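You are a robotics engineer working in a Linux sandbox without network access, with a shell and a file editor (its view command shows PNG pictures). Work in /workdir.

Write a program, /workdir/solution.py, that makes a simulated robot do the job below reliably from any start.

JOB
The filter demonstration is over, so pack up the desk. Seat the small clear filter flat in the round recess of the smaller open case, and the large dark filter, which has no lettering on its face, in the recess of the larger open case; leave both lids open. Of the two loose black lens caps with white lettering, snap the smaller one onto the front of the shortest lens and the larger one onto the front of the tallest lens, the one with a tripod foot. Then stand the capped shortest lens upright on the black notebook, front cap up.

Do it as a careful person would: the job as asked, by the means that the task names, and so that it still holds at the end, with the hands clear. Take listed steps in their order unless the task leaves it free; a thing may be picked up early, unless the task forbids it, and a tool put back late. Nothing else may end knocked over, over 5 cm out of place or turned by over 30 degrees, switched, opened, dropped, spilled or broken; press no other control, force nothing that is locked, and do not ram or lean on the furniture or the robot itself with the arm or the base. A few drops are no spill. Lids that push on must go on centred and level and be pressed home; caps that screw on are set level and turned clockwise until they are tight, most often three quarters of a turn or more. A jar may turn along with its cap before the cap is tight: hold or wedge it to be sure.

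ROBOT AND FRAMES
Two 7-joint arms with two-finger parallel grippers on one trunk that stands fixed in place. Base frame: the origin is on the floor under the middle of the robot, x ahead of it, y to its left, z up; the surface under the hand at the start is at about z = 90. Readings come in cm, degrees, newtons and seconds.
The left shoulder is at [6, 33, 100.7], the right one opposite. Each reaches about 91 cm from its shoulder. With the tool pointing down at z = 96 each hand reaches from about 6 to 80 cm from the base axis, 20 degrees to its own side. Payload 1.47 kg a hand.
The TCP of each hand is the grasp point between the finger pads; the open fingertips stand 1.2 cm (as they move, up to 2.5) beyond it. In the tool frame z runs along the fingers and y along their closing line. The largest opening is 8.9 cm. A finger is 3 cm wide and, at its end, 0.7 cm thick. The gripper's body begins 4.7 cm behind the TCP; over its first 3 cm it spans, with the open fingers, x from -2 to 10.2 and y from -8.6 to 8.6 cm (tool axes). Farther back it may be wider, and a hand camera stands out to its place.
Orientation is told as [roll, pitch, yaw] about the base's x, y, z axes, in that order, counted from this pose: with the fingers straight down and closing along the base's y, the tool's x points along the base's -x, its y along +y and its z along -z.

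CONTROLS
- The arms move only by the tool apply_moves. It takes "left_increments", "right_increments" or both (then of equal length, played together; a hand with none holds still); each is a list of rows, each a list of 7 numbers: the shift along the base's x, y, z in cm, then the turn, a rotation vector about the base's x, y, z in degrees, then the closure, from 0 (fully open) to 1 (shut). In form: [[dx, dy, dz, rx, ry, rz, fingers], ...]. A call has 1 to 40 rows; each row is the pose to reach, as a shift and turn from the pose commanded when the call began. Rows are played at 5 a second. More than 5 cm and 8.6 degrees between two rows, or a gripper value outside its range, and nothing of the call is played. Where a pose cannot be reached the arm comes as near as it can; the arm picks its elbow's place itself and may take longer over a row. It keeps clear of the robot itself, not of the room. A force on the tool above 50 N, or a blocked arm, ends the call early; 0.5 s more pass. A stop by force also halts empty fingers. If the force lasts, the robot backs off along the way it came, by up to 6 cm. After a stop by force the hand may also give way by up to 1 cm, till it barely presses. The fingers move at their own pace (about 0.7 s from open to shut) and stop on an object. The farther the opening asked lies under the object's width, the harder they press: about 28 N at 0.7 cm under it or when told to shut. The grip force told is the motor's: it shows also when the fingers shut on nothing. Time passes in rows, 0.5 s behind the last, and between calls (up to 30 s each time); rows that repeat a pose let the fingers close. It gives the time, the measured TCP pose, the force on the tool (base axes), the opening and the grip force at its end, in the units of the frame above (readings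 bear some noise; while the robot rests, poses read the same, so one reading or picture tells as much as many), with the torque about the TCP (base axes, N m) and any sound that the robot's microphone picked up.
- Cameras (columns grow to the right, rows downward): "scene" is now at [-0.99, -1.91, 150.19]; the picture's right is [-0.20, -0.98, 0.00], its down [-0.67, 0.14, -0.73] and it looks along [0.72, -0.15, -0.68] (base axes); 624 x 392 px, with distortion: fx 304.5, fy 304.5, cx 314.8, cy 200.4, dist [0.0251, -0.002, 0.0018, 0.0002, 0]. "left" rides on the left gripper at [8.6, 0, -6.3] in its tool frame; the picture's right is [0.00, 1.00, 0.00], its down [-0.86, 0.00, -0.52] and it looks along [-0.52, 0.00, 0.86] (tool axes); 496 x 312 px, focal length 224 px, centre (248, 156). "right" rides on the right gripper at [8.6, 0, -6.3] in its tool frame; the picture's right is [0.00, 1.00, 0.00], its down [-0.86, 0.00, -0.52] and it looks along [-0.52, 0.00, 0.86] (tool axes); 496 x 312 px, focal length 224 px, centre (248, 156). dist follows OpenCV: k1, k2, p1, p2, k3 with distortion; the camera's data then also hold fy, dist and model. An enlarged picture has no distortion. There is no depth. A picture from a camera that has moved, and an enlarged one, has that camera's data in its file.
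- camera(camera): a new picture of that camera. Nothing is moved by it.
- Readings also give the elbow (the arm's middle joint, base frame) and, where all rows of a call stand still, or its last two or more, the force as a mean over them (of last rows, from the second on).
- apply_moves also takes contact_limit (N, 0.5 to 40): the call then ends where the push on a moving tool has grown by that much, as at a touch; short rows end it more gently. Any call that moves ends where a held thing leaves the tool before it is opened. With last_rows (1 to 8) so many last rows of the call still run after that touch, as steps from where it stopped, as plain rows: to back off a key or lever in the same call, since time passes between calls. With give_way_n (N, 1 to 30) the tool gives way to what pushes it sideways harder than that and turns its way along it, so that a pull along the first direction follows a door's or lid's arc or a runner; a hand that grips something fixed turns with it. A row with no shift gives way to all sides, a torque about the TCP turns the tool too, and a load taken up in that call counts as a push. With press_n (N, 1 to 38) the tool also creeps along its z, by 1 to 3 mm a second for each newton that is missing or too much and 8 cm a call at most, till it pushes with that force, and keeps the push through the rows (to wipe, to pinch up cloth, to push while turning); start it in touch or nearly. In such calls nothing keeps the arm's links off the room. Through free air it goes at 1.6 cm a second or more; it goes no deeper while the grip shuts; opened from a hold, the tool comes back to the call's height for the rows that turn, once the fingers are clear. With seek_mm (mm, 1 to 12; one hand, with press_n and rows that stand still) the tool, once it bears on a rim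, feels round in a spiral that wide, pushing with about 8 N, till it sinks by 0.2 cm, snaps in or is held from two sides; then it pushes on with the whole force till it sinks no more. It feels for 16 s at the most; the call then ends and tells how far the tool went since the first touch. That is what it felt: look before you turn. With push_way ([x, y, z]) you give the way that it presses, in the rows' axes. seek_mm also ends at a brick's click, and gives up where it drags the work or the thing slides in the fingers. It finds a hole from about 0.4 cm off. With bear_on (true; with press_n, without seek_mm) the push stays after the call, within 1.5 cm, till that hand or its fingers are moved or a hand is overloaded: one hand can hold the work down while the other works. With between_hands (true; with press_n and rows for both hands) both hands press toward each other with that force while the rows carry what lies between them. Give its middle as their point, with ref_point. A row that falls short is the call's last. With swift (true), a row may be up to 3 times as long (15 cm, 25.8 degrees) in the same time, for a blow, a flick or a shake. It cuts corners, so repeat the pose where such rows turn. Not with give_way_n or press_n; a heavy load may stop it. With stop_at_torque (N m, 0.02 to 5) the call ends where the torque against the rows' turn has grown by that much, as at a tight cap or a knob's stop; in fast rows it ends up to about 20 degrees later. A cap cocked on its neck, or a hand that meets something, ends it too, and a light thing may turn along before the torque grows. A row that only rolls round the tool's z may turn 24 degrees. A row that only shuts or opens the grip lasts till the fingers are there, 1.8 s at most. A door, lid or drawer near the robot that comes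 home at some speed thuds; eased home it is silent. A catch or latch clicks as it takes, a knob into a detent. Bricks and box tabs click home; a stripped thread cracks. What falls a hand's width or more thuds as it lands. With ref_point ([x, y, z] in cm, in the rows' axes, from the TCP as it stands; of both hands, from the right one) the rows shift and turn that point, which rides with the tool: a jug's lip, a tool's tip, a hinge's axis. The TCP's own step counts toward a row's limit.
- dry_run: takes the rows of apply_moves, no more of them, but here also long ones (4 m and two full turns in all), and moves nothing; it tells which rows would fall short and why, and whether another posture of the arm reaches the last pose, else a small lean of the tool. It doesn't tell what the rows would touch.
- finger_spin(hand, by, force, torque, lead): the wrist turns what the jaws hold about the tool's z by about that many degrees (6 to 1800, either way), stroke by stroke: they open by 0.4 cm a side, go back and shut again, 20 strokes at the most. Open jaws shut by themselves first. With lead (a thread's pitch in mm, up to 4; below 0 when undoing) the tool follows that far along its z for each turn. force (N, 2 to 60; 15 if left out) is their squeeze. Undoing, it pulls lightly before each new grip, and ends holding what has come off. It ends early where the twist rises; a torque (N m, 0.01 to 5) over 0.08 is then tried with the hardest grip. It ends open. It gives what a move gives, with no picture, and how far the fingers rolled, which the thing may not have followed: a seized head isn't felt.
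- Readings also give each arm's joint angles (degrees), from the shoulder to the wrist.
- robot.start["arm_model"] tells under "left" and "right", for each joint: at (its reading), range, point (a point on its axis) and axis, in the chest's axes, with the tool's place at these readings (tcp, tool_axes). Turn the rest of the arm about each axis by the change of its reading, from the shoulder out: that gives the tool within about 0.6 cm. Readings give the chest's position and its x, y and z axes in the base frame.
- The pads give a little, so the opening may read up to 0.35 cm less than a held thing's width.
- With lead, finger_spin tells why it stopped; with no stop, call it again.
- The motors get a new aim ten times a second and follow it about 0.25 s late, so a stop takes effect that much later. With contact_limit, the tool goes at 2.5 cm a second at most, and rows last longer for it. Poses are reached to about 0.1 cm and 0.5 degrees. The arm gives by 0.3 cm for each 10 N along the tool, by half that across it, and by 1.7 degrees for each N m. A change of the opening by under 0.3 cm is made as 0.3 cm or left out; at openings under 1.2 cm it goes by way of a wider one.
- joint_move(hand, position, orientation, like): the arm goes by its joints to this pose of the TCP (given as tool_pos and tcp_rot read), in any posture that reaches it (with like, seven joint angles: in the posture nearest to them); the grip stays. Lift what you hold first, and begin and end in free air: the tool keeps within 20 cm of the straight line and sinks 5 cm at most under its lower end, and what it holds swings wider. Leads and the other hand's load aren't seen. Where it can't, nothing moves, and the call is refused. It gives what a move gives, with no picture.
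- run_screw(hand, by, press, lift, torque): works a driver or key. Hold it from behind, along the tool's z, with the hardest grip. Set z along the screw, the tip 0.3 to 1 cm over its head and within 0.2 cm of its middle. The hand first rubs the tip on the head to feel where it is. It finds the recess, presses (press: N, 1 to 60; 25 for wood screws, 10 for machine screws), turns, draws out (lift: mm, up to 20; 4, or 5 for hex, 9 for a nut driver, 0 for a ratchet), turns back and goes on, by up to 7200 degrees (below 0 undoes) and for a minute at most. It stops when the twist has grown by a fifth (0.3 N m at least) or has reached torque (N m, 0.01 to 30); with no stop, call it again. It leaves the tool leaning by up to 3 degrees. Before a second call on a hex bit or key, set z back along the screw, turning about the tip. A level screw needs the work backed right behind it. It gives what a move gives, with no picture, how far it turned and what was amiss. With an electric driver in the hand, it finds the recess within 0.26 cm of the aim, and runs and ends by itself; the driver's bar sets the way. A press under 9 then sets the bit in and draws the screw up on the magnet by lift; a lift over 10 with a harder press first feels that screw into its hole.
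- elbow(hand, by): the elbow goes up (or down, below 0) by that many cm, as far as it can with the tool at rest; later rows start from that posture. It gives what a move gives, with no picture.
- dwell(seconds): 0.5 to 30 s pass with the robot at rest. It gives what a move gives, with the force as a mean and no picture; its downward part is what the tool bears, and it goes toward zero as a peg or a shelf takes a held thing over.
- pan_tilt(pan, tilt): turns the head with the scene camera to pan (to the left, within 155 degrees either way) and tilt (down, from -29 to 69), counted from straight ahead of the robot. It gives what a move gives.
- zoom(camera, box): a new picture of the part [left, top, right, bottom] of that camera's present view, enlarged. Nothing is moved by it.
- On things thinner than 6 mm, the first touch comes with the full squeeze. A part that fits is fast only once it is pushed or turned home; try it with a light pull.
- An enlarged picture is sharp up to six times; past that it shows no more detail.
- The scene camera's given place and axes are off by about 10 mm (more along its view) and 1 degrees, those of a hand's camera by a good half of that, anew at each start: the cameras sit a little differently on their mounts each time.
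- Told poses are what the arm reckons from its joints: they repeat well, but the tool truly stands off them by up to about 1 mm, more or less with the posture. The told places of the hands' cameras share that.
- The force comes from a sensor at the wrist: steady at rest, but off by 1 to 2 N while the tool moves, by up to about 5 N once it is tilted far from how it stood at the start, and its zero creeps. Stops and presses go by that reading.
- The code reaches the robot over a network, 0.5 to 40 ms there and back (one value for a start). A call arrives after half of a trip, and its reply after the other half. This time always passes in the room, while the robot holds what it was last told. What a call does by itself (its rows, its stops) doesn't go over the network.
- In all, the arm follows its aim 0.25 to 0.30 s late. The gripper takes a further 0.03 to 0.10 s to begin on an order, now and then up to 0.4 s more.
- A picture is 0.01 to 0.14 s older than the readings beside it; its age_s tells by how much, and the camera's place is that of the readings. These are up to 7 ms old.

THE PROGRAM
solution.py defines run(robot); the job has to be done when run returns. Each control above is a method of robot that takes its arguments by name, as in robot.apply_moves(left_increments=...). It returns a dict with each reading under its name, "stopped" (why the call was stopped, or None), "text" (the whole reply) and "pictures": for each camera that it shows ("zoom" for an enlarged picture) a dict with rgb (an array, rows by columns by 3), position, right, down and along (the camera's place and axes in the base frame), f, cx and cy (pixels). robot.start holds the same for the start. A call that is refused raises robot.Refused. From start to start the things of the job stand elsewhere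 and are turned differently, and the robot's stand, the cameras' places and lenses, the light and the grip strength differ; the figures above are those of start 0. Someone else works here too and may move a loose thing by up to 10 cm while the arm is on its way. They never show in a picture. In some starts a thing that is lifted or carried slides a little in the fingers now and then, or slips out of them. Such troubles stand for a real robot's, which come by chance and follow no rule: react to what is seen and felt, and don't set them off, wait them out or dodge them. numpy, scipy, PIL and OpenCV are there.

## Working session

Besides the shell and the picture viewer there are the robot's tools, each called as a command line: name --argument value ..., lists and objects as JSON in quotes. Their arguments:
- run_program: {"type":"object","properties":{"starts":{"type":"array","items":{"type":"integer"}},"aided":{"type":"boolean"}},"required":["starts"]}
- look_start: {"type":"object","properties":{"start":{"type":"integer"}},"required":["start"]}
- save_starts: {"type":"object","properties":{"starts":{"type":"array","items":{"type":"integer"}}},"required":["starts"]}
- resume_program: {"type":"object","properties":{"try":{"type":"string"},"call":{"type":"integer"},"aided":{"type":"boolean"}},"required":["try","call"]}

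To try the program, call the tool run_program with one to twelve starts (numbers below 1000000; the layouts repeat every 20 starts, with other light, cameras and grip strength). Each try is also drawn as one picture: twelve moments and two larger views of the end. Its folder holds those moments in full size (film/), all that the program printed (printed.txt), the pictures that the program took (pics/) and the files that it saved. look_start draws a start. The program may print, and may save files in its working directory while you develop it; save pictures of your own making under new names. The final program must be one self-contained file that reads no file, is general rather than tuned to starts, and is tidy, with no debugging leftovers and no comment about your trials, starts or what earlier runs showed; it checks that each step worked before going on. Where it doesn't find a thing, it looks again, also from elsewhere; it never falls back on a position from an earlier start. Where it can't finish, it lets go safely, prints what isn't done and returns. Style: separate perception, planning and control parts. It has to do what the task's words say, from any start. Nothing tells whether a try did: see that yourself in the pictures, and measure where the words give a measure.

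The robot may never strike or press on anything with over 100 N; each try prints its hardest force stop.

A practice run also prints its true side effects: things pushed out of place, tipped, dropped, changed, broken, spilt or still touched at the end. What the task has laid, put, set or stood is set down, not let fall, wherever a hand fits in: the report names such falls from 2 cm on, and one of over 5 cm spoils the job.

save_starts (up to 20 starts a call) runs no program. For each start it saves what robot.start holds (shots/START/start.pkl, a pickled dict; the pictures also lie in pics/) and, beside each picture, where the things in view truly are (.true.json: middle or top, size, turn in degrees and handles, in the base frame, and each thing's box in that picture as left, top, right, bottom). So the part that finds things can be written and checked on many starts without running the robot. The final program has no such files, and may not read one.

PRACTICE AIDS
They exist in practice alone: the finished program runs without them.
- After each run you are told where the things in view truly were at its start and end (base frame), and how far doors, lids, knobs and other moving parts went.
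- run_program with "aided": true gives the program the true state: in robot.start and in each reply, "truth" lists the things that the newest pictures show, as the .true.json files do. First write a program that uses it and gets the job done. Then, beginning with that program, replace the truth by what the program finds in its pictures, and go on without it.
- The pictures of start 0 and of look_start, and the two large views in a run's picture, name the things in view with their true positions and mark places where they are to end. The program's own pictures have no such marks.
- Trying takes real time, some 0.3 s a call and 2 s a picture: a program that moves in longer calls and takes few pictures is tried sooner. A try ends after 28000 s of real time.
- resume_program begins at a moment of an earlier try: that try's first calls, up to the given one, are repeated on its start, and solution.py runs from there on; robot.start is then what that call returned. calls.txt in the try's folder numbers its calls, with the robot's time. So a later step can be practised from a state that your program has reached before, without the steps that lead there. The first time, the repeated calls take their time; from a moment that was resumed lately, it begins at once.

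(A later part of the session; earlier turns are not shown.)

View /workdir/view/a.png

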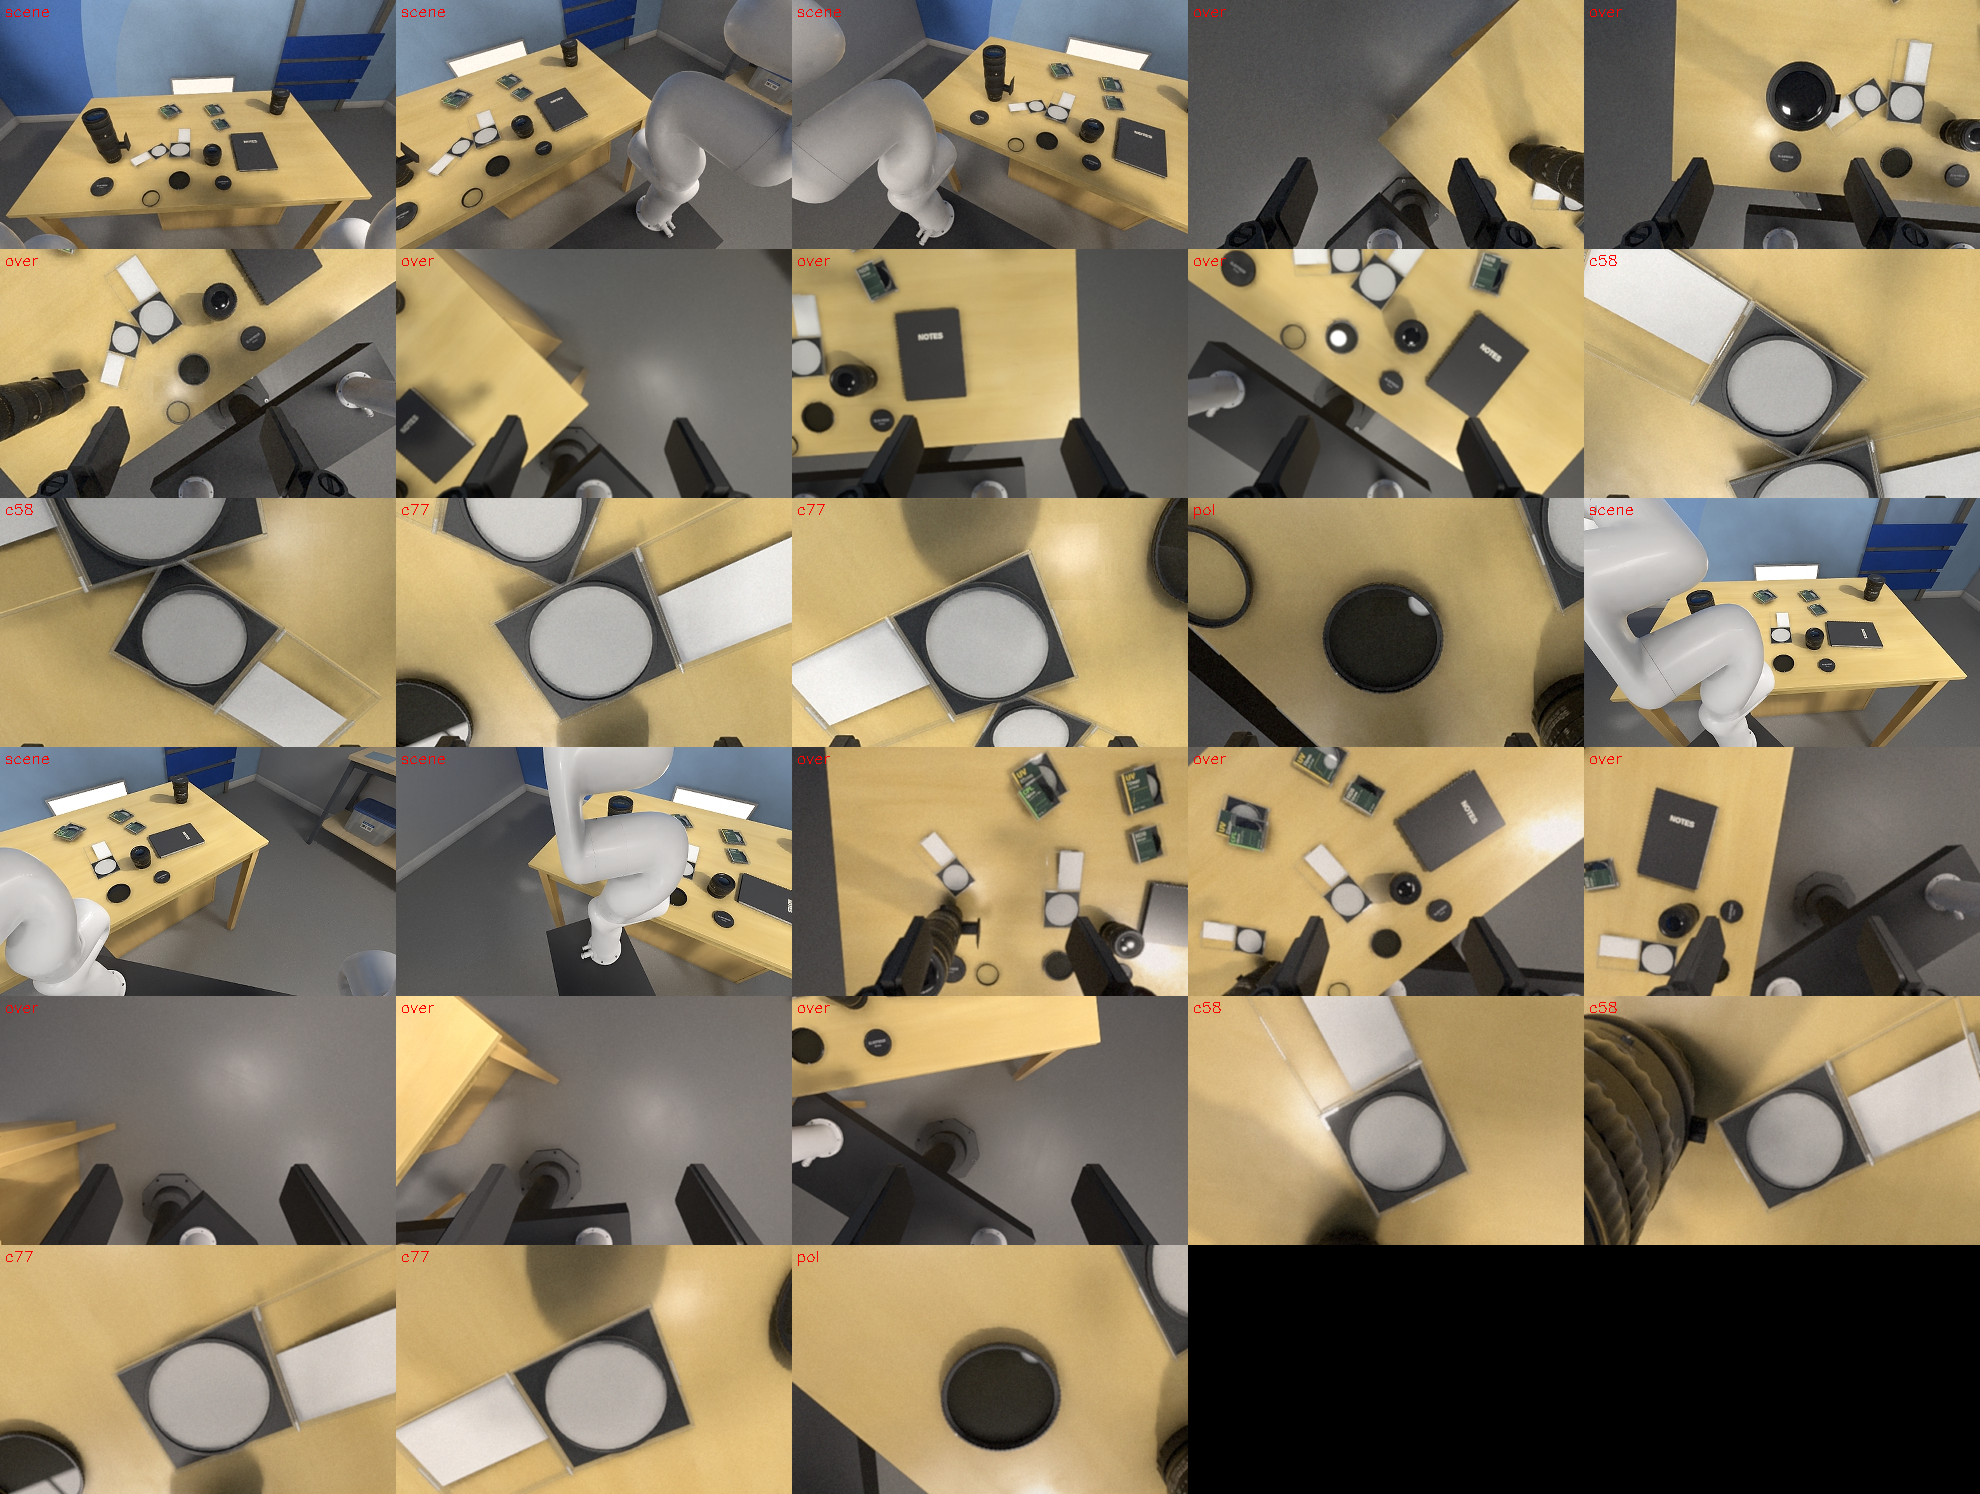

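run_program --starts '[20,21,22,24,25,26,27,28,30]' --aided true

```text
start 20: the program ran to its end; ended at 80 s after 43 calls; force stops 0; side effects: none; picture: runs/013_start20/film.png
truly, at the start (base frame, cm): 58mm UV filter middle [42.4, -4.5, 90.3], turned -67.0 degrees; 58mm UV filter case top [59.4, 1.5, 90.3], turned 147.0 degrees; 77mm polarizing filter middle [34.0, -13.0, 90.2], turned -90.0 degrees; 77mm polarizing filter case top [49.0, -13.0, 90.3], turned 90.0 degrees; standard prime lens middle [43.0, -26.0, 93.6], turned -90.0 degrees; telephoto zoom lens middle [47.0, 15.0, 101.5], turned -90.0 degrees; standard prime rear cap middle [43.0, -26.0, 90.7], turned -90.0 degrees; notebook middle [47.0, -43.0, 90.6], turned -90.0 degrees; telephoto lens focus ring middle [47.0, 15.0, 107.3], turned to 0.0 degrees (shut 0.0, open 110.0); telephoto lens zoom ring middle [47.0, 15.0, 102.5], turned to 0.0 degrees (shut 0.0, open 80.0); tripod collar middle [47.0, 13.6, 97.2], turned to 0.0 degrees (shut 0.0, open 90.0); telephoto zoom front cap middle [33.0, 15.0, 90.4], turned -90.0 degrees; telephoto zoom rear cap middle [47.0, 15.0, 90.7], turned -90.0 degrees; standard lens focus ring middle [43.0, -26.0, 94.9], turned to 0.0 degrees (shut 0.0, open 110.0); 77mm polarizer ring middle [34.0, -13.0, 90.6], turned to -0.0 degrees (shut 0.0, open 360.0); standard prime front cap middle [32.0, -29.0, 90.4], turned -90.0 degrees
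truly, at the end (base frame, cm): 58mm UV filter middle [42.4, -4.5, 90.3], turned -67.0 degrees; 58mm UV filter case top [59.4, 1.5, 90.3], turned 147.0 degrees; 77mm polarizing filter middle [34.0, -13.0, 90.2], turned -90.0 degrees; 77mm polarizing filter case top [49.0, -13.0, 90.3], turned 90.0 degrees; standard prime lens middle [43.0, -26.0, 93.6], turned -90.0 degrees; telephoto zoom lens middle [47.0, 15.0, 101.5], turned -90.0 degrees; standard prime rear cap middle [43.0, -26.0, 90.7], turned -90.0 degrees; notebook middle [47.0, -43.0, 90.6], turned -90.0 degrees
truly, parts that move: telephoto lens focus ring turns from 0 (shut) to 110 (open) degrees: 0 at the start, 0 to 0 on the way, 0 at the end; telephoto lens zoom ring turns from 0 (shut) to 80 (open) degrees: 0 at the start, 0 to 0 on the way, 0 at the end; tripod collar turns from 0 (shut) to 90 (open) degrees: 0 at the start, 0 to 0 on the way, 0 at the end; standard lens focus ring turns from 0 (shut) to 110 (open) degrees: 0 at the start, 0 to 0 on the way, 0 at the end; 77mm polarizer ring turns from 0 (shut) to 360 (open) degrees: -0 at the start, -0 to -0 on the way, -0 at the end; 58mm UV filter case lid turns from 0 (shut) to 175 (open) degrees: 175 at the start, 175 to 175 on the way, 175 at the end; wide lens focus ring turns from 0 (shut) to 110 (open) degrees: 0 at the start, 0 to 0 on the way, 0 at the end; 58mm neutral density filter case lid turns from 0 (shut) to 175 (open) degrees: -0 at the start, -0 to -0 on the way, -0 at the end

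start 21: the program ran to its end; ended at 86 s after 46 calls; force stops 0; side effects: none; picture: runs/013_start21/film.png
truly, at the start (base frame, cm): 58mm UV filter middle [40.9, 9.9, 90.3], turned 38.0 degrees; 58mm UV filter case top [57.7, 16.7, 90.3], turned 83.0 degrees; 77mm polarizing filter middle [44.0, 2.0, 90.2], turned -90.0 degrees; 77mm polarizing filter case top [59.0, 2.0, 90.3], turned 90.0 degrees; standard prime lens middle [53.0, -11.0, 93.6], turned -90.0 degrees; telephoto zoom lens middle [57.0, 30.0, 101.5], turned -90.0 degrees; standard prime rear cap middle [53.0, -11.0, 90.7], turned -90.0 degrees; notebook middle [57.0, -28.0, 90.6], turned -90.0 degrees; standard prime front cap middle [42.0, -14.0, 90.4], turned -90.0 degrees; standard lens focus ring middle [53.0, -11.0, 94.9], turned to 0.0 degrees (shut 0.0, open 110.0); 77mm polarizer ring middle [44.0, 2.0, 90.6], turned to -0.0 degrees (shut 0.0, open 360.0); telephoto lens focus ring middle [57.0, 30.0, 107.3], turned to 0.0 degrees (shut 0.0, open 110.0); telephoto lens zoom ring middle [57.0, 30.0, 102.5], turned to 0.0 degrees (shut 0.0, open 80.0); 77mm polarizing filter case middle [59.0, 2.0, 90.4], turned 90.0 degrees
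truly, at the end (base frame, cm): 58mm UV filter middle [40.9, 9.9, 90.3], turned 38.0 degrees; 58mm UV filter case top [57.7, 16.7, 90.3], turned 83.0 degrees; 77mm polarizing filter middle [44.0, 2.0, 90.2], turned -90.0 degrees; 77mm polarizing filter case top [59.0, 2.0, 90.3], turned 90.0 degrees; standard prime lens middle [53.0, -11.0, 93.6], turned -90.0 degrees; telephoto zoom lens middle [57.0, 30.0, 101.5], turned -90.0 degrees; standard prime rear cap middle [53.0, -11.0, 90.7], turned -90.0 degrees; notebook middle [57.0, -28.0, 90.6], turned -90.0 degrees
truly, parts that move: standard lens focus ring turns from 0 (shut) to 110 (open) degrees: 0 at the start, 0 to 0 on the way, 0 at the end; 77mm polarizer ring turns from 0 (shut) to 360 (open) degrees: -0 at the start, -0 to -0 on the way, -0 at the end; telephoto lens focus ring turns from 0 (shut) to 110 (open) degrees: 0 at the start, 0 to 0 on the way, 0 at the end; telephoto lens zoom ring turns from 0 (shut) to 80 (open) degrees: 0 at the start, 0 to 0 on the way, 0 at the end; tripod collar turns from 0 (shut) to 90 (open) degrees: 0 at the start, 0 to 0 on the way, 0 at the end; 58mm UV filter case lid turns from 0 (shut) to 175 (open) degrees: 175 at the start, 175 to 175 on the way, 175 at the end; wide lens focus ring turns from 0 (shut) to 110 (open) degrees: 0 at the start, 0 to 0 on the way, 0 at the end; 77mm polarizing filter case lid turns from 0 (shut) to 175 (open) degrees: 175 at the start, 175 to 175 on the way, 175 at the end

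start 22: the program ran to its end; ended at 60 s after 35 calls; force stops 0; side effects: none; picture: runs/013_start22/film.png
truly, at the start (base frame, cm): 58mm UV filter middle [42.3, 10.9, 90.3], turned -146.0 degrees; 58mm UV filter case top [66.3, 20.4, 90.3], turned -94.0 degrees; 77mm polarizing filter middle [39.0, 2.0, 90.2], turned -90.0 degrees; 77mm polarizing filter case top [54.0, 2.0, 90.3], turned 90.0 degrees; standard prime lens middle [48.0, -11.0, 93.6], turned -90.0 degrees; telephoto zoom lens middle [52.0, 30.0, 101.5], turned -90.0 degrees; standard prime rear cap middle [48.0, -11.0, 90.7], turned -90.0 degrees; notebook middle [51.1, -26.7, 90.6], turned -87.0 degrees; telephoto lens focus ring middle [52.0, 30.0, 107.3], turned to 0.0 degrees (shut 0.0, open 110.0); telephoto lens zoom ring middle [52.0, 30.0, 102.5], turned to 0.0 degrees (shut 0.0, open 80.0); tripod collar middle [52.0, 28.6, 97.2], turned to 0.0 degrees (shut 0.0, open 90.0); telephoto zoom front cap middle [38.0, 30.0, 90.4], turned -90.0 degrees; standard lens focus ring middle [48.0, -11.0, 94.9], turned to 0.0 degrees (shut 0.0, open 110.0); 77mm polarizer ring middle [39.0, 2.0, 90.6], turned to -0.0 degrees (shut 0.0, open 360.0); standard prime front cap middle [37.0, -14.0, 90.4], turned -90.0 degrees; telephoto zoom rear cap middle [52.0, 30.0, 90.7], turned -90.0 degrees
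truly, at the end (base frame, cm): 58mm UV filter middle [42.3, 10.9, 90.3], turned -146.0 degrees; 58mm UV filter case top [66.3, 20.4, 90.3], turned -94.0 degrees; 77mm polarizing filter middle [39.0, 2.0, 90.2], turned -90.0 degrees; 77mm polarizing filter case top [54.0, 2.0, 90.3], turned 90.0 degrees; standard prime lens middle [48.0, -11.0, 93.6], turned -90.0 degrees; telephoto zoom lens middle [52.0, 30.0, 101.5], turned -90.0 degrees; standard prime rear cap middle [48.0, -11.0, 90.7], turned -90.0 degrees; notebook middle [51.1, -26.7, 90.6], turned -87.0 degrees
truly, parts that move: telephoto lens focus ring turns from 0 (shut) to 110 (open) degrees: 0 at the start, 0 to 0 on the way, 0 at the end; telephoto lens zoom ring turns from 0 (shut) to 80 (open) degrees: 0 at the start, 0 to 0 on the way, 0 at the end; tripod collar turns from 0 (shut) to 90 (open) degrees: 0 at the start, 0 to 0 on the way, 0 at the end; standard lens focus ring turns from 0 (shut) to 110 (open) degrees: 0 at the start, 0 to 0 on the way, 0 at the end; 77mm polarizer ring turns from 0 (shut) to 360 (open) degrees: -0 at the start, -0 to -0 on the way, -0 at the end; 58mm UV filter case lid turns from 0 (shut) to 175 (open) degrees: 175 at the start, 175 to 175 on the way, 175 at the end; 77mm polarizing filter case lid turns from 0 (shut) to 175 (open) degrees: 175 at the start, 175 to 175 on the way, 175 at the end; wide lens focus ring turns from 0 (shut) to 110 (open) degrees: 0 at the start, 0 to 0 on the way, 0 at the end

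start 24: the program ran to its end; ended at 78 s after 43 calls; force stops 0; side effects: none; picture: runs/013_start24/film.png
truly, at the start (base frame, cm): 58mm UV filter middle [42.2, 4.5, 90.3], turned 61.0 degrees; 58mm UV filter case top [65.7, 1.0, 90.3], turned 129.0 degrees; 77mm polarizing filter middle [34.0, -8.0, 90.2], turned -90.0 degrees; 77mm polarizing filter case top [49.0, -8.0, 90.3], turned 90.0 degrees; standard prime lens middle [43.0, -21.0, 93.6], turned -90.0 degrees; telephoto zoom lens middle [47.0, 20.0, 101.5], turned -90.0 degrees; standard prime rear cap middle [43.0, -21.0, 90.7], turned -90.0 degrees; notebook middle [46.2, -38.9, 90.6], turned -5.0 degrees; telephoto lens focus ring middle [47.0, 20.0, 107.3], turned to 0.0 degrees (shut 0.0, open 110.0); telephoto lens zoom ring middle [47.0, 20.0, 102.5], turned to 0.0 degrees (shut 0.0, open 80.0); standard lens focus ring middle [43.0, -21.0, 94.9], turned to 0.0 degrees (shut 0.0, open 110.0); tripod collar middle [47.0, 18.6, 97.2], turned to 0.0 degrees (shut 0.0, open 90.0); standard prime front cap middle [32.0, -24.0, 90.4], turned -90.0 degrees; telephoto zoom front cap middle [33.0, 20.0, 90.4], turned -90.0 degrees; 77mm polarizer ring middle [34.0, -8.0, 90.6], turned to -0.0 degrees (shut 0.0, open 360.0); telephoto zoom rear cap middle [47.0, 20.0, 90.7], turned -90.0 degrees
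truly, at the end (base frame, cm): 58mm UV filter middle [42.2, 4.5, 90.3], turned 61.0 degrees; 58mm UV filter case top [65.7, 1.0, 90.3], turned 129.0 degrees; 77mm polarizing filter middle [34.0, -8.0, 90.2], turned -90.0 degrees; 77mm polarizing filter case top [49.0, -8.0, 90.3], turned 90.0 degrees; standard prime lens middle [43.0, -21.0, 93.6], turned -90.0 degrees; telephoto zoom lens middle [47.0, 20.0, 101.5], turned -90.0 degrees; standard prime rear cap middle [43.0, -21.0, 90.7], turned -90.0 degrees; notebook middle [46.2, -38.9, 90.6], turned -5.0 degrees
truly, parts that move: telephoto lens focus ring turns from 0 (shut) to 110 (open) degrees: 0 at the start, 0 to 0 on the way, 0 at the end; telephoto lens zoom ring turns from 0 (shut) to 80 (open) degrees: 0 at the start, 0 to 0 on the way, 0 at the end; standard lens focus ring turns from 0 (shut) to 110 (open) degrees: 0 at the start, 0 to 0 on the way, 0 at the end; tripod collar turns from 0 (shut) to 90 (open) degrees: 0 at the start, 0 to 0 on the way, 0 at the end; 77mm polarizer ring turns from 0 (shut) to 360 (open) degrees: -0 at the start, -0 to -0 on the way, -0 at the end; 77mm polarizing filter case lid turns from 0 (shut) to 175 (open) degrees: 175 at the start, 175 to 175 on the way, 175 at the end; 58mm neutral density filter case lid turns from 0 (shut) to 175 (open) degrees: -0 at the start, -0 to -0 on the way, -0 at the end; wide lens focus ring turns from 0 (shut) to 110 (open) degrees: 0 at the start, 0 to 0 on the way, 0 at the end

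start 25: the program ran to its end; ended at 89 s after 48 calls; force stops 0; side effects: none; picture: runs/013_start25/film.png
truly, at the start (base frame, cm): 58mm UV filter middle [32.8, 3.6, 90.3], turned 166.0 degrees; 58mm UV filter case top [55.9, 14.8, 90.3], turned 65.0 degrees; 77mm polarizing filter middle [39.0, -3.0, 90.2], turned -90.0 degrees; 77mm polarizing filter case top [54.0, -3.0, 90.3], turned 90.0 degrees; standard prime lens middle [48.0, -16.0, 93.6], turned -90.0 degrees; telephoto zoom lens middle [52.0, 25.0, 101.5], turned -90.0 degrees; standard prime rear cap middle [48.0, -16.0, 90.7], turned -90.0 degrees; notebook middle [52.0, -33.0, 90.6], turned -90.0 degrees; standard lens focus ring middle [48.0, -16.0, 94.9], turned to 0.0 degrees (shut 0.0, open 110.0); telephoto lens focus ring middle [52.0, 25.0, 107.3], turned to 0.0 degrees (shut 0.0, open 110.0); standard prime front cap middle [37.0, -19.0, 90.4], turned -90.0 degrees; 77mm polarizer ring middle [39.0, -3.0, 90.6], turned to -0.0 degrees (shut 0.0, open 360.0); telephoto lens zoom ring middle [52.0, 25.0, 102.5], turned to 0.0 degrees (shut 0.0, open 80.0); 77mm polarizing filter case middle [54.0, -3.0, 90.4], turned 90.0 degrees; tripod collar middle [52.0, 23.6, 97.2], turned to 0.0 degrees (shut 0.0, open 90.0); telephoto zoom front cap middle [38.0, 25.0, 90.4], turned -90.0 degrees
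truly, at the end (base frame, cm): 58mm UV filter middle [32.8, 3.6, 90.3], turned 166.0 degrees; 58mm UV filter case top [55.9, 14.8, 90.3], turned 65.0 degrees; 77mm polarizing filter middle [39.0, -3.0, 90.2], turned -90.0 degrees; 77mm polarizing filter case top [54.0, -3.0, 90.3], turned 90.0 degrees; standard prime lens middle [48.0, -16.0, 93.6], turned -90.0 degrees; telephoto zoom lens middle [52.0, 25.0, 101.5], turned -90.0 degrees; standard prime rear cap middle [48.0, -16.0, 90.7], turned -90.0 degrees; notebook middle [52.0, -33.0, 90.6], turned -90.0 degrees
truly, parts that move: standard lens focus ring turns from 0 (shut) to 110 (open) degrees: 0 at the start, 0 to 0 on the way, 0 at the end; telephoto lens focus ring turns from 0 (shut) to 110 (open) degrees: 0 at the start, 0 to 0 on the way, 0 at the end; 77mm polarizer ring turns from 0 (shut) to 360 (open) degrees: -0 at the start, -0 to -0 on the way, -0 at the end; telephoto lens zoom ring turns from 0 (shut) to 80 (open) degrees: 0 at the start, 0 to 0 on the way, 0 at the end; tripod collar turns from 0 (shut) to 90 (open) degrees: 0 at the start, 0 to 0 on the way, 0 at the end; 77mm polarizing filter case lid turns from 0 (shut) to 175 (open) degrees: 175 at the start, 175 to 175 on the way, 175 at the end; 58mm UV filter case lid turns from 0 (shut) to 175 (open) degrees: 175 at the start, 175 to 175 on the way, 175 at the end; 58mm neutral density filter case lid turns from 0 (shut) to 175 (open) degrees: -0 at the start, -0 to -0 on the way, -0 at the end

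start 26: the program ran to its end; ended at 81 s after 43 calls; force stops 0; side effects: none; picture: runs/013_start26/film.png
truly, at the start (base frame, cm): 58mm UV filter middle [39.4, 10.6, 90.3], turned 168.0 degrees; 58mm UV filter case top [62.4, 14.8, 90.3], turned 168.0 degrees; 77mm polarizing filter middle [39.0, -8.0, 90.2], turned -90.0 degrees; 77mm polarizing filter case top [54.0, -8.0, 90.3], turned 90.0 degrees; standard prime lens middle [48.0, -21.0, 93.6], turned -90.0 degrees; telephoto zoom lens middle [52.0, 20.0, 101.5], turned -90.0 degrees; standard prime rear cap middle [48.0, -21.0, 90.7], turned -90.0 degrees; notebook middle [52.0, -38.0, 90.6], turned -90.0 degrees; telephoto lens focus ring middle [52.0, 20.0, 107.3], turned to 0.0 degrees (shut 0.0, open 110.0); telephoto lens zoom ring middle [52.0, 20.0, 102.5], turned to 0.0 degrees (shut 0.0, open 80.0); tripod collar middle [52.0, 18.6, 97.2], turned to 0.0 degrees (shut 0.0, open 90.0); standard lens focus ring middle [48.0, -21.0, 94.9], turned to 0.0 degrees (shut 0.0, open 110.0); 77mm polarizer ring middle [39.0, -8.0, 90.6], turned to -0.0 degrees (shut 0.0, open 360.0); standard prime front cap middle [37.0, -24.0, 90.4], turned -90.0 degrees; telephoto zoom front cap middle [38.0, 20.0, 90.4], turned -90.0 degrees; telephoto zoom rear cap middle [52.0, 20.0, 90.7], turned -90.0 degrees
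truly, at the end (base frame, cm): 58mm UV filter middle [39.4, 10.6, 90.3], turned 168.0 degrees; 58mm UV filter case top [62.4, 14.8, 90.3], turned 168.0 degrees; 77mm polarizing filter middle [39.0, -8.0, 90.2], turned -90.0 degrees; 77mm polarizing filter case top [54.0, -8.0, 90.3], turned 90.0 degrees; standard prime lens middle [48.0, -21.0, 93.6], turned -90.0 degrees; telephoto zoom lens middle [52.0, 20.0, 101.5], turned -90.0 degrees; standard prime rear cap middle [48.0, -21.0, 90.7], turned -90.0 degrees; notebook middle [52.0, -38.0, 90.6], turned -90.0 degrees
truly, parts that move: telephoto lens focus ring turns from 0 (shut) to 110 (open) degrees: 0 at the start, 0 to 0 on the way, 0 at the end; telephoto lens zoom ring turns from 0 (shut) to 80 (open) degrees: 0 at the start, 0 to 0 on the way, 0 at the end; tripod collar turns from 0 (shut) to 90 (open) degrees: 0 at the start, 0 to 0 on the way, 0 at the end; standard lens focus ring turns from 0 (shut) to 110 (open) degrees: 0 at the start, 0 to 0 on the way, 0 at the end; 77mm polarizer ring turns from 0 (shut) to 360 (open) degrees: -0 at the start, -0 to -0 on the way, -0 at the end; 77mm polarizing filter case lid turns from 0 (shut) to 175 (open) degrees: 175 at the start, 175 to 175 on the way, 175 at the end; 58mm UV filter case lid turns from 0 (shut) to 175 (open) degrees: 175 at the start, 175 to 175 on the way, 175 at the end; 58mm neutral density filter case lid turns from 0 (shut) to 175 (open) degrees: -0 at the start, -0 to -0 on the way, -0 at the end

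start 27: the program ran to its end; ended at 64 s after 37 calls; force stops 0; side effects: none; picture: runs/013_start27/film.png
truly, at the start (base frame, cm): 58mm UV filter middle [39.7, 3.7, 90.3], turned -165.0 degrees; 58mm UV filter case top [72.5, 11.3, 90.7], turned -43.0 degrees; 77mm polarizing filter middle [44.0, -3.0, 90.2], turned -90.0 degrees; 77mm polarizing filter case top [58.9, -3.1, 90.6], turned 91.0 degrees; standard prime lens middle [53.0, -16.0, 93.6], turned -90.0 degrees; telephoto zoom lens middle [57.0, 25.0, 101.5], turned -90.0 degrees; standard prime rear cap middle [53.0, -16.0, 90.7], turned -90.0 degrees; notebook middle [57.0, -33.0, 90.6], turned -90.0 degrees; standard prime front cap middle [42.0, -19.0, 90.4], turned -90.0 degrees; standard lens focus ring middle [53.0, -16.0, 94.9], turned to 0.0 degrees (shut 0.0, open 110.0); telephoto lens focus ring middle [57.0, 25.0, 107.3], turned to 0.0 degrees (shut 0.0, open 110.0); 77mm polarizer ring middle [44.0, -3.0, 90.6], turned to 0.0 degrees (shut 0.0, open 360.0); telephoto lens zoom ring middle [57.0, 25.0, 102.5], turned to 0.0 degrees (shut 0.0, open 80.0); telephoto zoom front cap middle [43.0, 25.0, 90.4], turned -90.0 degrees; tripod collar middle [57.0, 23.6, 97.2], turned to 0.0 degrees (shut 0.0, open 90.0); 77mm polarizing filter case middle [58.9, -3.1, 90.6], turned 91.0 degrees
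truly, at the end (base frame, cm): 58mm UV filter middle [39.7, 3.7, 90.3], turned -165.0 degrees; 58mm UV filter case top [72.5, 11.3, 90.7], turned -43.0 degrees; 77mm polarizing filter middle [44.0, -3.0, 90.2], turned -90.0 degrees; 77mm polarizing filter case top [58.9, -3.1, 90.6], turned 91.0 degrees; standard prime lens middle [53.0, -16.0, 93.6], turned -90.0 degrees; telephoto zoom lens middle [57.0, 25.0, 101.5], turned -90.0 degrees; standard prime rear cap middle [53.0, -16.0, 90.7], turned -90.0 degrees; notebook middle [57.0, -33.0, 90.6], turned -90.0 degrees
truly, parts that move: standard lens focus ring turns from 0 (shut) to 110 (open) degrees: 0 at the start, 0 to 0 on the way, 0 at the end; telephoto lens focus ring turns from 0 (shut) to 110 (open) degrees: 0 at the start, 0 to 0 on the way, 0 at the end; 77mm polarizer ring turns from 0 (shut) to 360 (open) degrees: 0 at the start, 0 to 0 on the way, 0 at the end; telephoto lens zoom ring turns from 0 (shut) to 80 (open) degrees: 0 at the start, 0 to 0 on the way, 0 at the end; tripod collar turns from 0 (shut) to 90 (open) degrees: 0 at the start, 0 to 0 on the way, 0 at the end; 58mm neutral density filter case lid turns from 0 (shut) to 175 (open) degrees: -0 at the start, -0 to -0 on the way, -0 at the end; 77mm polarizing filter case lid turns from 0 (shut) to 175 (open) degrees: 175 at the start, 175 to 175 on the way, 175 at the end; 58mm UV filter case lid turns from 0 (shut) to 175 (open) degrees: 175 at the start, 175 to 175 on the way, 175 at the end

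start 28: the program ran to its end; ended at 82 s after 44 calls; force stops 0; side effects: none; picture: runs/013_start28/film.png
truly, at the start (base frame, cm): 58mm UV filter middle [38.0, 14.7, 90.3], turned 99.0 degrees; 58mm UV filter case top [67.1, 19.5, 90.3], turned 164.0 degrees; 77mm polarizing filter middle [34.0, -3.0, 90.2], turned -90.0 degrees; 77mm polarizing filter case top [49.0, -3.0, 90.3], turned 90.0 degrees; standard prime lens middle [43.0, -16.0, 93.6], turned -90.0 degrees; telephoto zoom lens middle [47.0, 25.0, 101.5], turned -90.0 degrees; standard prime rear cap middle [43.0, -16.0, 90.7], turned -90.0 degrees; notebook middle [47.0, -33.0, 90.6], turned -90.0 degrees; telephoto lens focus ring middle [47.0, 25.0, 107.3], turned to 0.0 degrees (shut 0.0, open 110.0); telephoto lens zoom ring middle [47.0, 25.0, 102.5], turned to 0.0 degrees (shut 0.0, open 80.0); tripod collar middle [47.0, 23.6, 97.2], turned to 0.0 degrees (shut 0.0, open 90.0); standard lens focus ring middle [43.0, -16.0, 94.9], turned to 0.0 degrees (shut 0.0, open 110.0); telephoto zoom front cap middle [33.0, 25.0, 90.4], turned -90.0 degrees; standard prime front cap middle [32.0, -19.0, 90.4], turned -90.0 degrees; telephoto zoom rear cap middle [47.0, 25.0, 90.7], turned -90.0 degrees; 77mm polarizer ring middle [34.0, -3.0, 90.6], turned to -0.0 degrees (shut 0.0, open 360.0)
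truly, at the end (base frame, cm): 58mm UV filter middle [38.0, 14.7, 90.3], turned 99.0 degrees; 58mm UV filter case top [67.1, 19.5, 90.3], turned 164.0 degrees; 77mm polarizing filter middle [34.0, -3.0, 90.2], turned -90.0 degrees; 77mm polarizing filter case top [49.0, -3.0, 90.3], turned 90.0 degrees; standard prime lens middle [43.0, -16.0, 93.6], turned -90.0 degrees; telephoto zoom lens middle [47.0, 25.0, 101.5], turned -90.0 degrees; standard prime rear cap middle [43.0, -16.0, 90.7], turned -90.0 degrees; notebook middle [47.0, -33.0, 90.6], turned -90.0 degrees
truly, parts that move: telephoto lens focus ring turns from 0 (shut) to 110 (open) degrees: 0 at the start, 0 to 0 on the way, 0 at the end; telephoto lens zoom ring turns from 0 (shut) to 80 (open) degrees: 0 at the start, 0 to 0 on the way, 0 at the end; tripod collar turns from 0 (shut) to 90 (open) degrees: 0 at the start, 0 to 0 on the way, 0 at the end; standard lens focus ring turns from 0 (shut) to 110 (open) degrees: 0 at the start, 0 to 0 on the way, 0 at the end; 77mm polarizer ring turns from 0 (shut) to 360 (open) degrees: -0 at the start, -0 to -0 on the way, -0 at the end; 58mm UV filter case lid turns from 0 (shut) to 175 (open) degrees: 175 at the start, 175 to 175 on the way, 175 at the end; 77mm polarizing filter case lid turns from 0 (shut) to 175 (open) degrees: 175 at the start, 175 to 175 on the way, 175 at the end; wide lens focus ring turns from 0 (shut) to 110 (open) degrees: 0 at the start, 0 to 0 on the way, 0 at the end

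start 30: the program ran to its end; ended at 85 s after 47 calls; force stops 0; side effects: none; picture: runs/013_start30/film.png
truly, at the start (base frame, cm): 58mm UV filter middle [33.0, 0.8, 90.3], turned -57.0 degrees; 58mm UV filter case top [57.1, 13.2, 90.3], turned -34.0 degrees; 77mm polarizing filter middle [34.0, -8.0, 90.2], turned -90.0 degrees; 77mm polarizing filter case top [49.0, -8.0, 90.3], turned 90.0 degrees; standard prime lens middle [43.0, -21.0, 93.6], turned -90.0 degrees; telephoto zoom lens middle [47.0, 20.0, 101.5], turned -90.0 degrees; standard prime rear cap middle [43.0, -21.0, 90.7], turned -90.0 degrees; notebook middle [46.9, -39.2, 90.6], turned 168.0 degrees; telephoto lens focus ring middle [47.0, 20.0, 107.3], turned to 0.0 degrees (shut 0.0, open 110.0); telephoto lens zoom ring middle [47.0, 20.0, 102.5], turned to 0.0 degrees (shut 0.0, open 80.0); tripod collar middle [47.0, 18.6, 97.2], turned to 0.0 degrees (shut 0.0, open 90.0); telephoto zoom front cap middle [33.0, 20.0, 90.4], turned -90.0 degrees; telephoto zoom rear cap middle [47.0, 20.0, 90.7], turned -90.0 degrees; 58mm UV filter case lid middle [52.7, 6.6, 90.5], turned to 175.0 degrees (shut 0.0, open 175.0); standard lens focus ring middle [43.0, -21.0, 94.9], turned to 0.0 degrees (shut 0.0, open 110.0); 58mm UV filter case middle [57.1, 13.2, 90.4], turned -34.0 degrees
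truly, at the end (base frame, cm): 58mm UV filter middle [33.0, 0.8, 90.3], turned -57.0 degrees; 58mm UV filter case top [57.1, 13.2, 90.3], turned -34.0 degrees; 77mm polarizing filter middle [34.0, -8.0, 90.2], turned -90.0 degrees; 77mm polarizing filter case top [49.0, -8.0, 90.3], turned 90.0 degrees; standard prime lens middle [43.0, -21.0, 93.6], turned -90.0 degrees; telephoto zoom lens middle [47.0, 20.0, 101.5], turned -90.0 degrees; standard prime rear cap middle [43.0, -21.0, 90.7], turned -90.0 degrees; notebook middle [46.9, -39.2, 90.6], turned 168.0 degrees
truly, parts that move: telephoto lens focus ring turns from 0 (shut) to 110 (open) degrees: 0 at the start, 0 to 0 on the way, 0 at the end; telephoto lens zoom ring turns from 0 (shut) to 80 (open) degrees: 0 at the start, 0 to 0 on the way, 0 at the end; tripod collar turns from 0 (shut) to 90 (open) degrees: 0 at the start, 0 to 0 on the way, 0 at the end; 58mm UV filter case lid turns from 0 (shut) to 175 (open) degrees: 175 at the start, 175 to 175 on the way, 175 at the end; standard lens focus ring turns from 0 (shut) to 110 (open) degrees: 0 at the start, 0 to 0 on the way, 0 at the end; 77mm polarizer ring turns from 0 (shut) to 360 (open) degrees: -0 at the start, -0 to -0 on the way, -0 at the end; 58mm neutral density filter case lid turns from 0 (shut) to 175 (open) degrees: -0 at the start, -0 to -0 on the way, -0 at the end; wide lens focus ring turns from 0 (shut) to 110 (open) degrees: 0 at the start, 0 to 0 on the way, 0 at the end
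```

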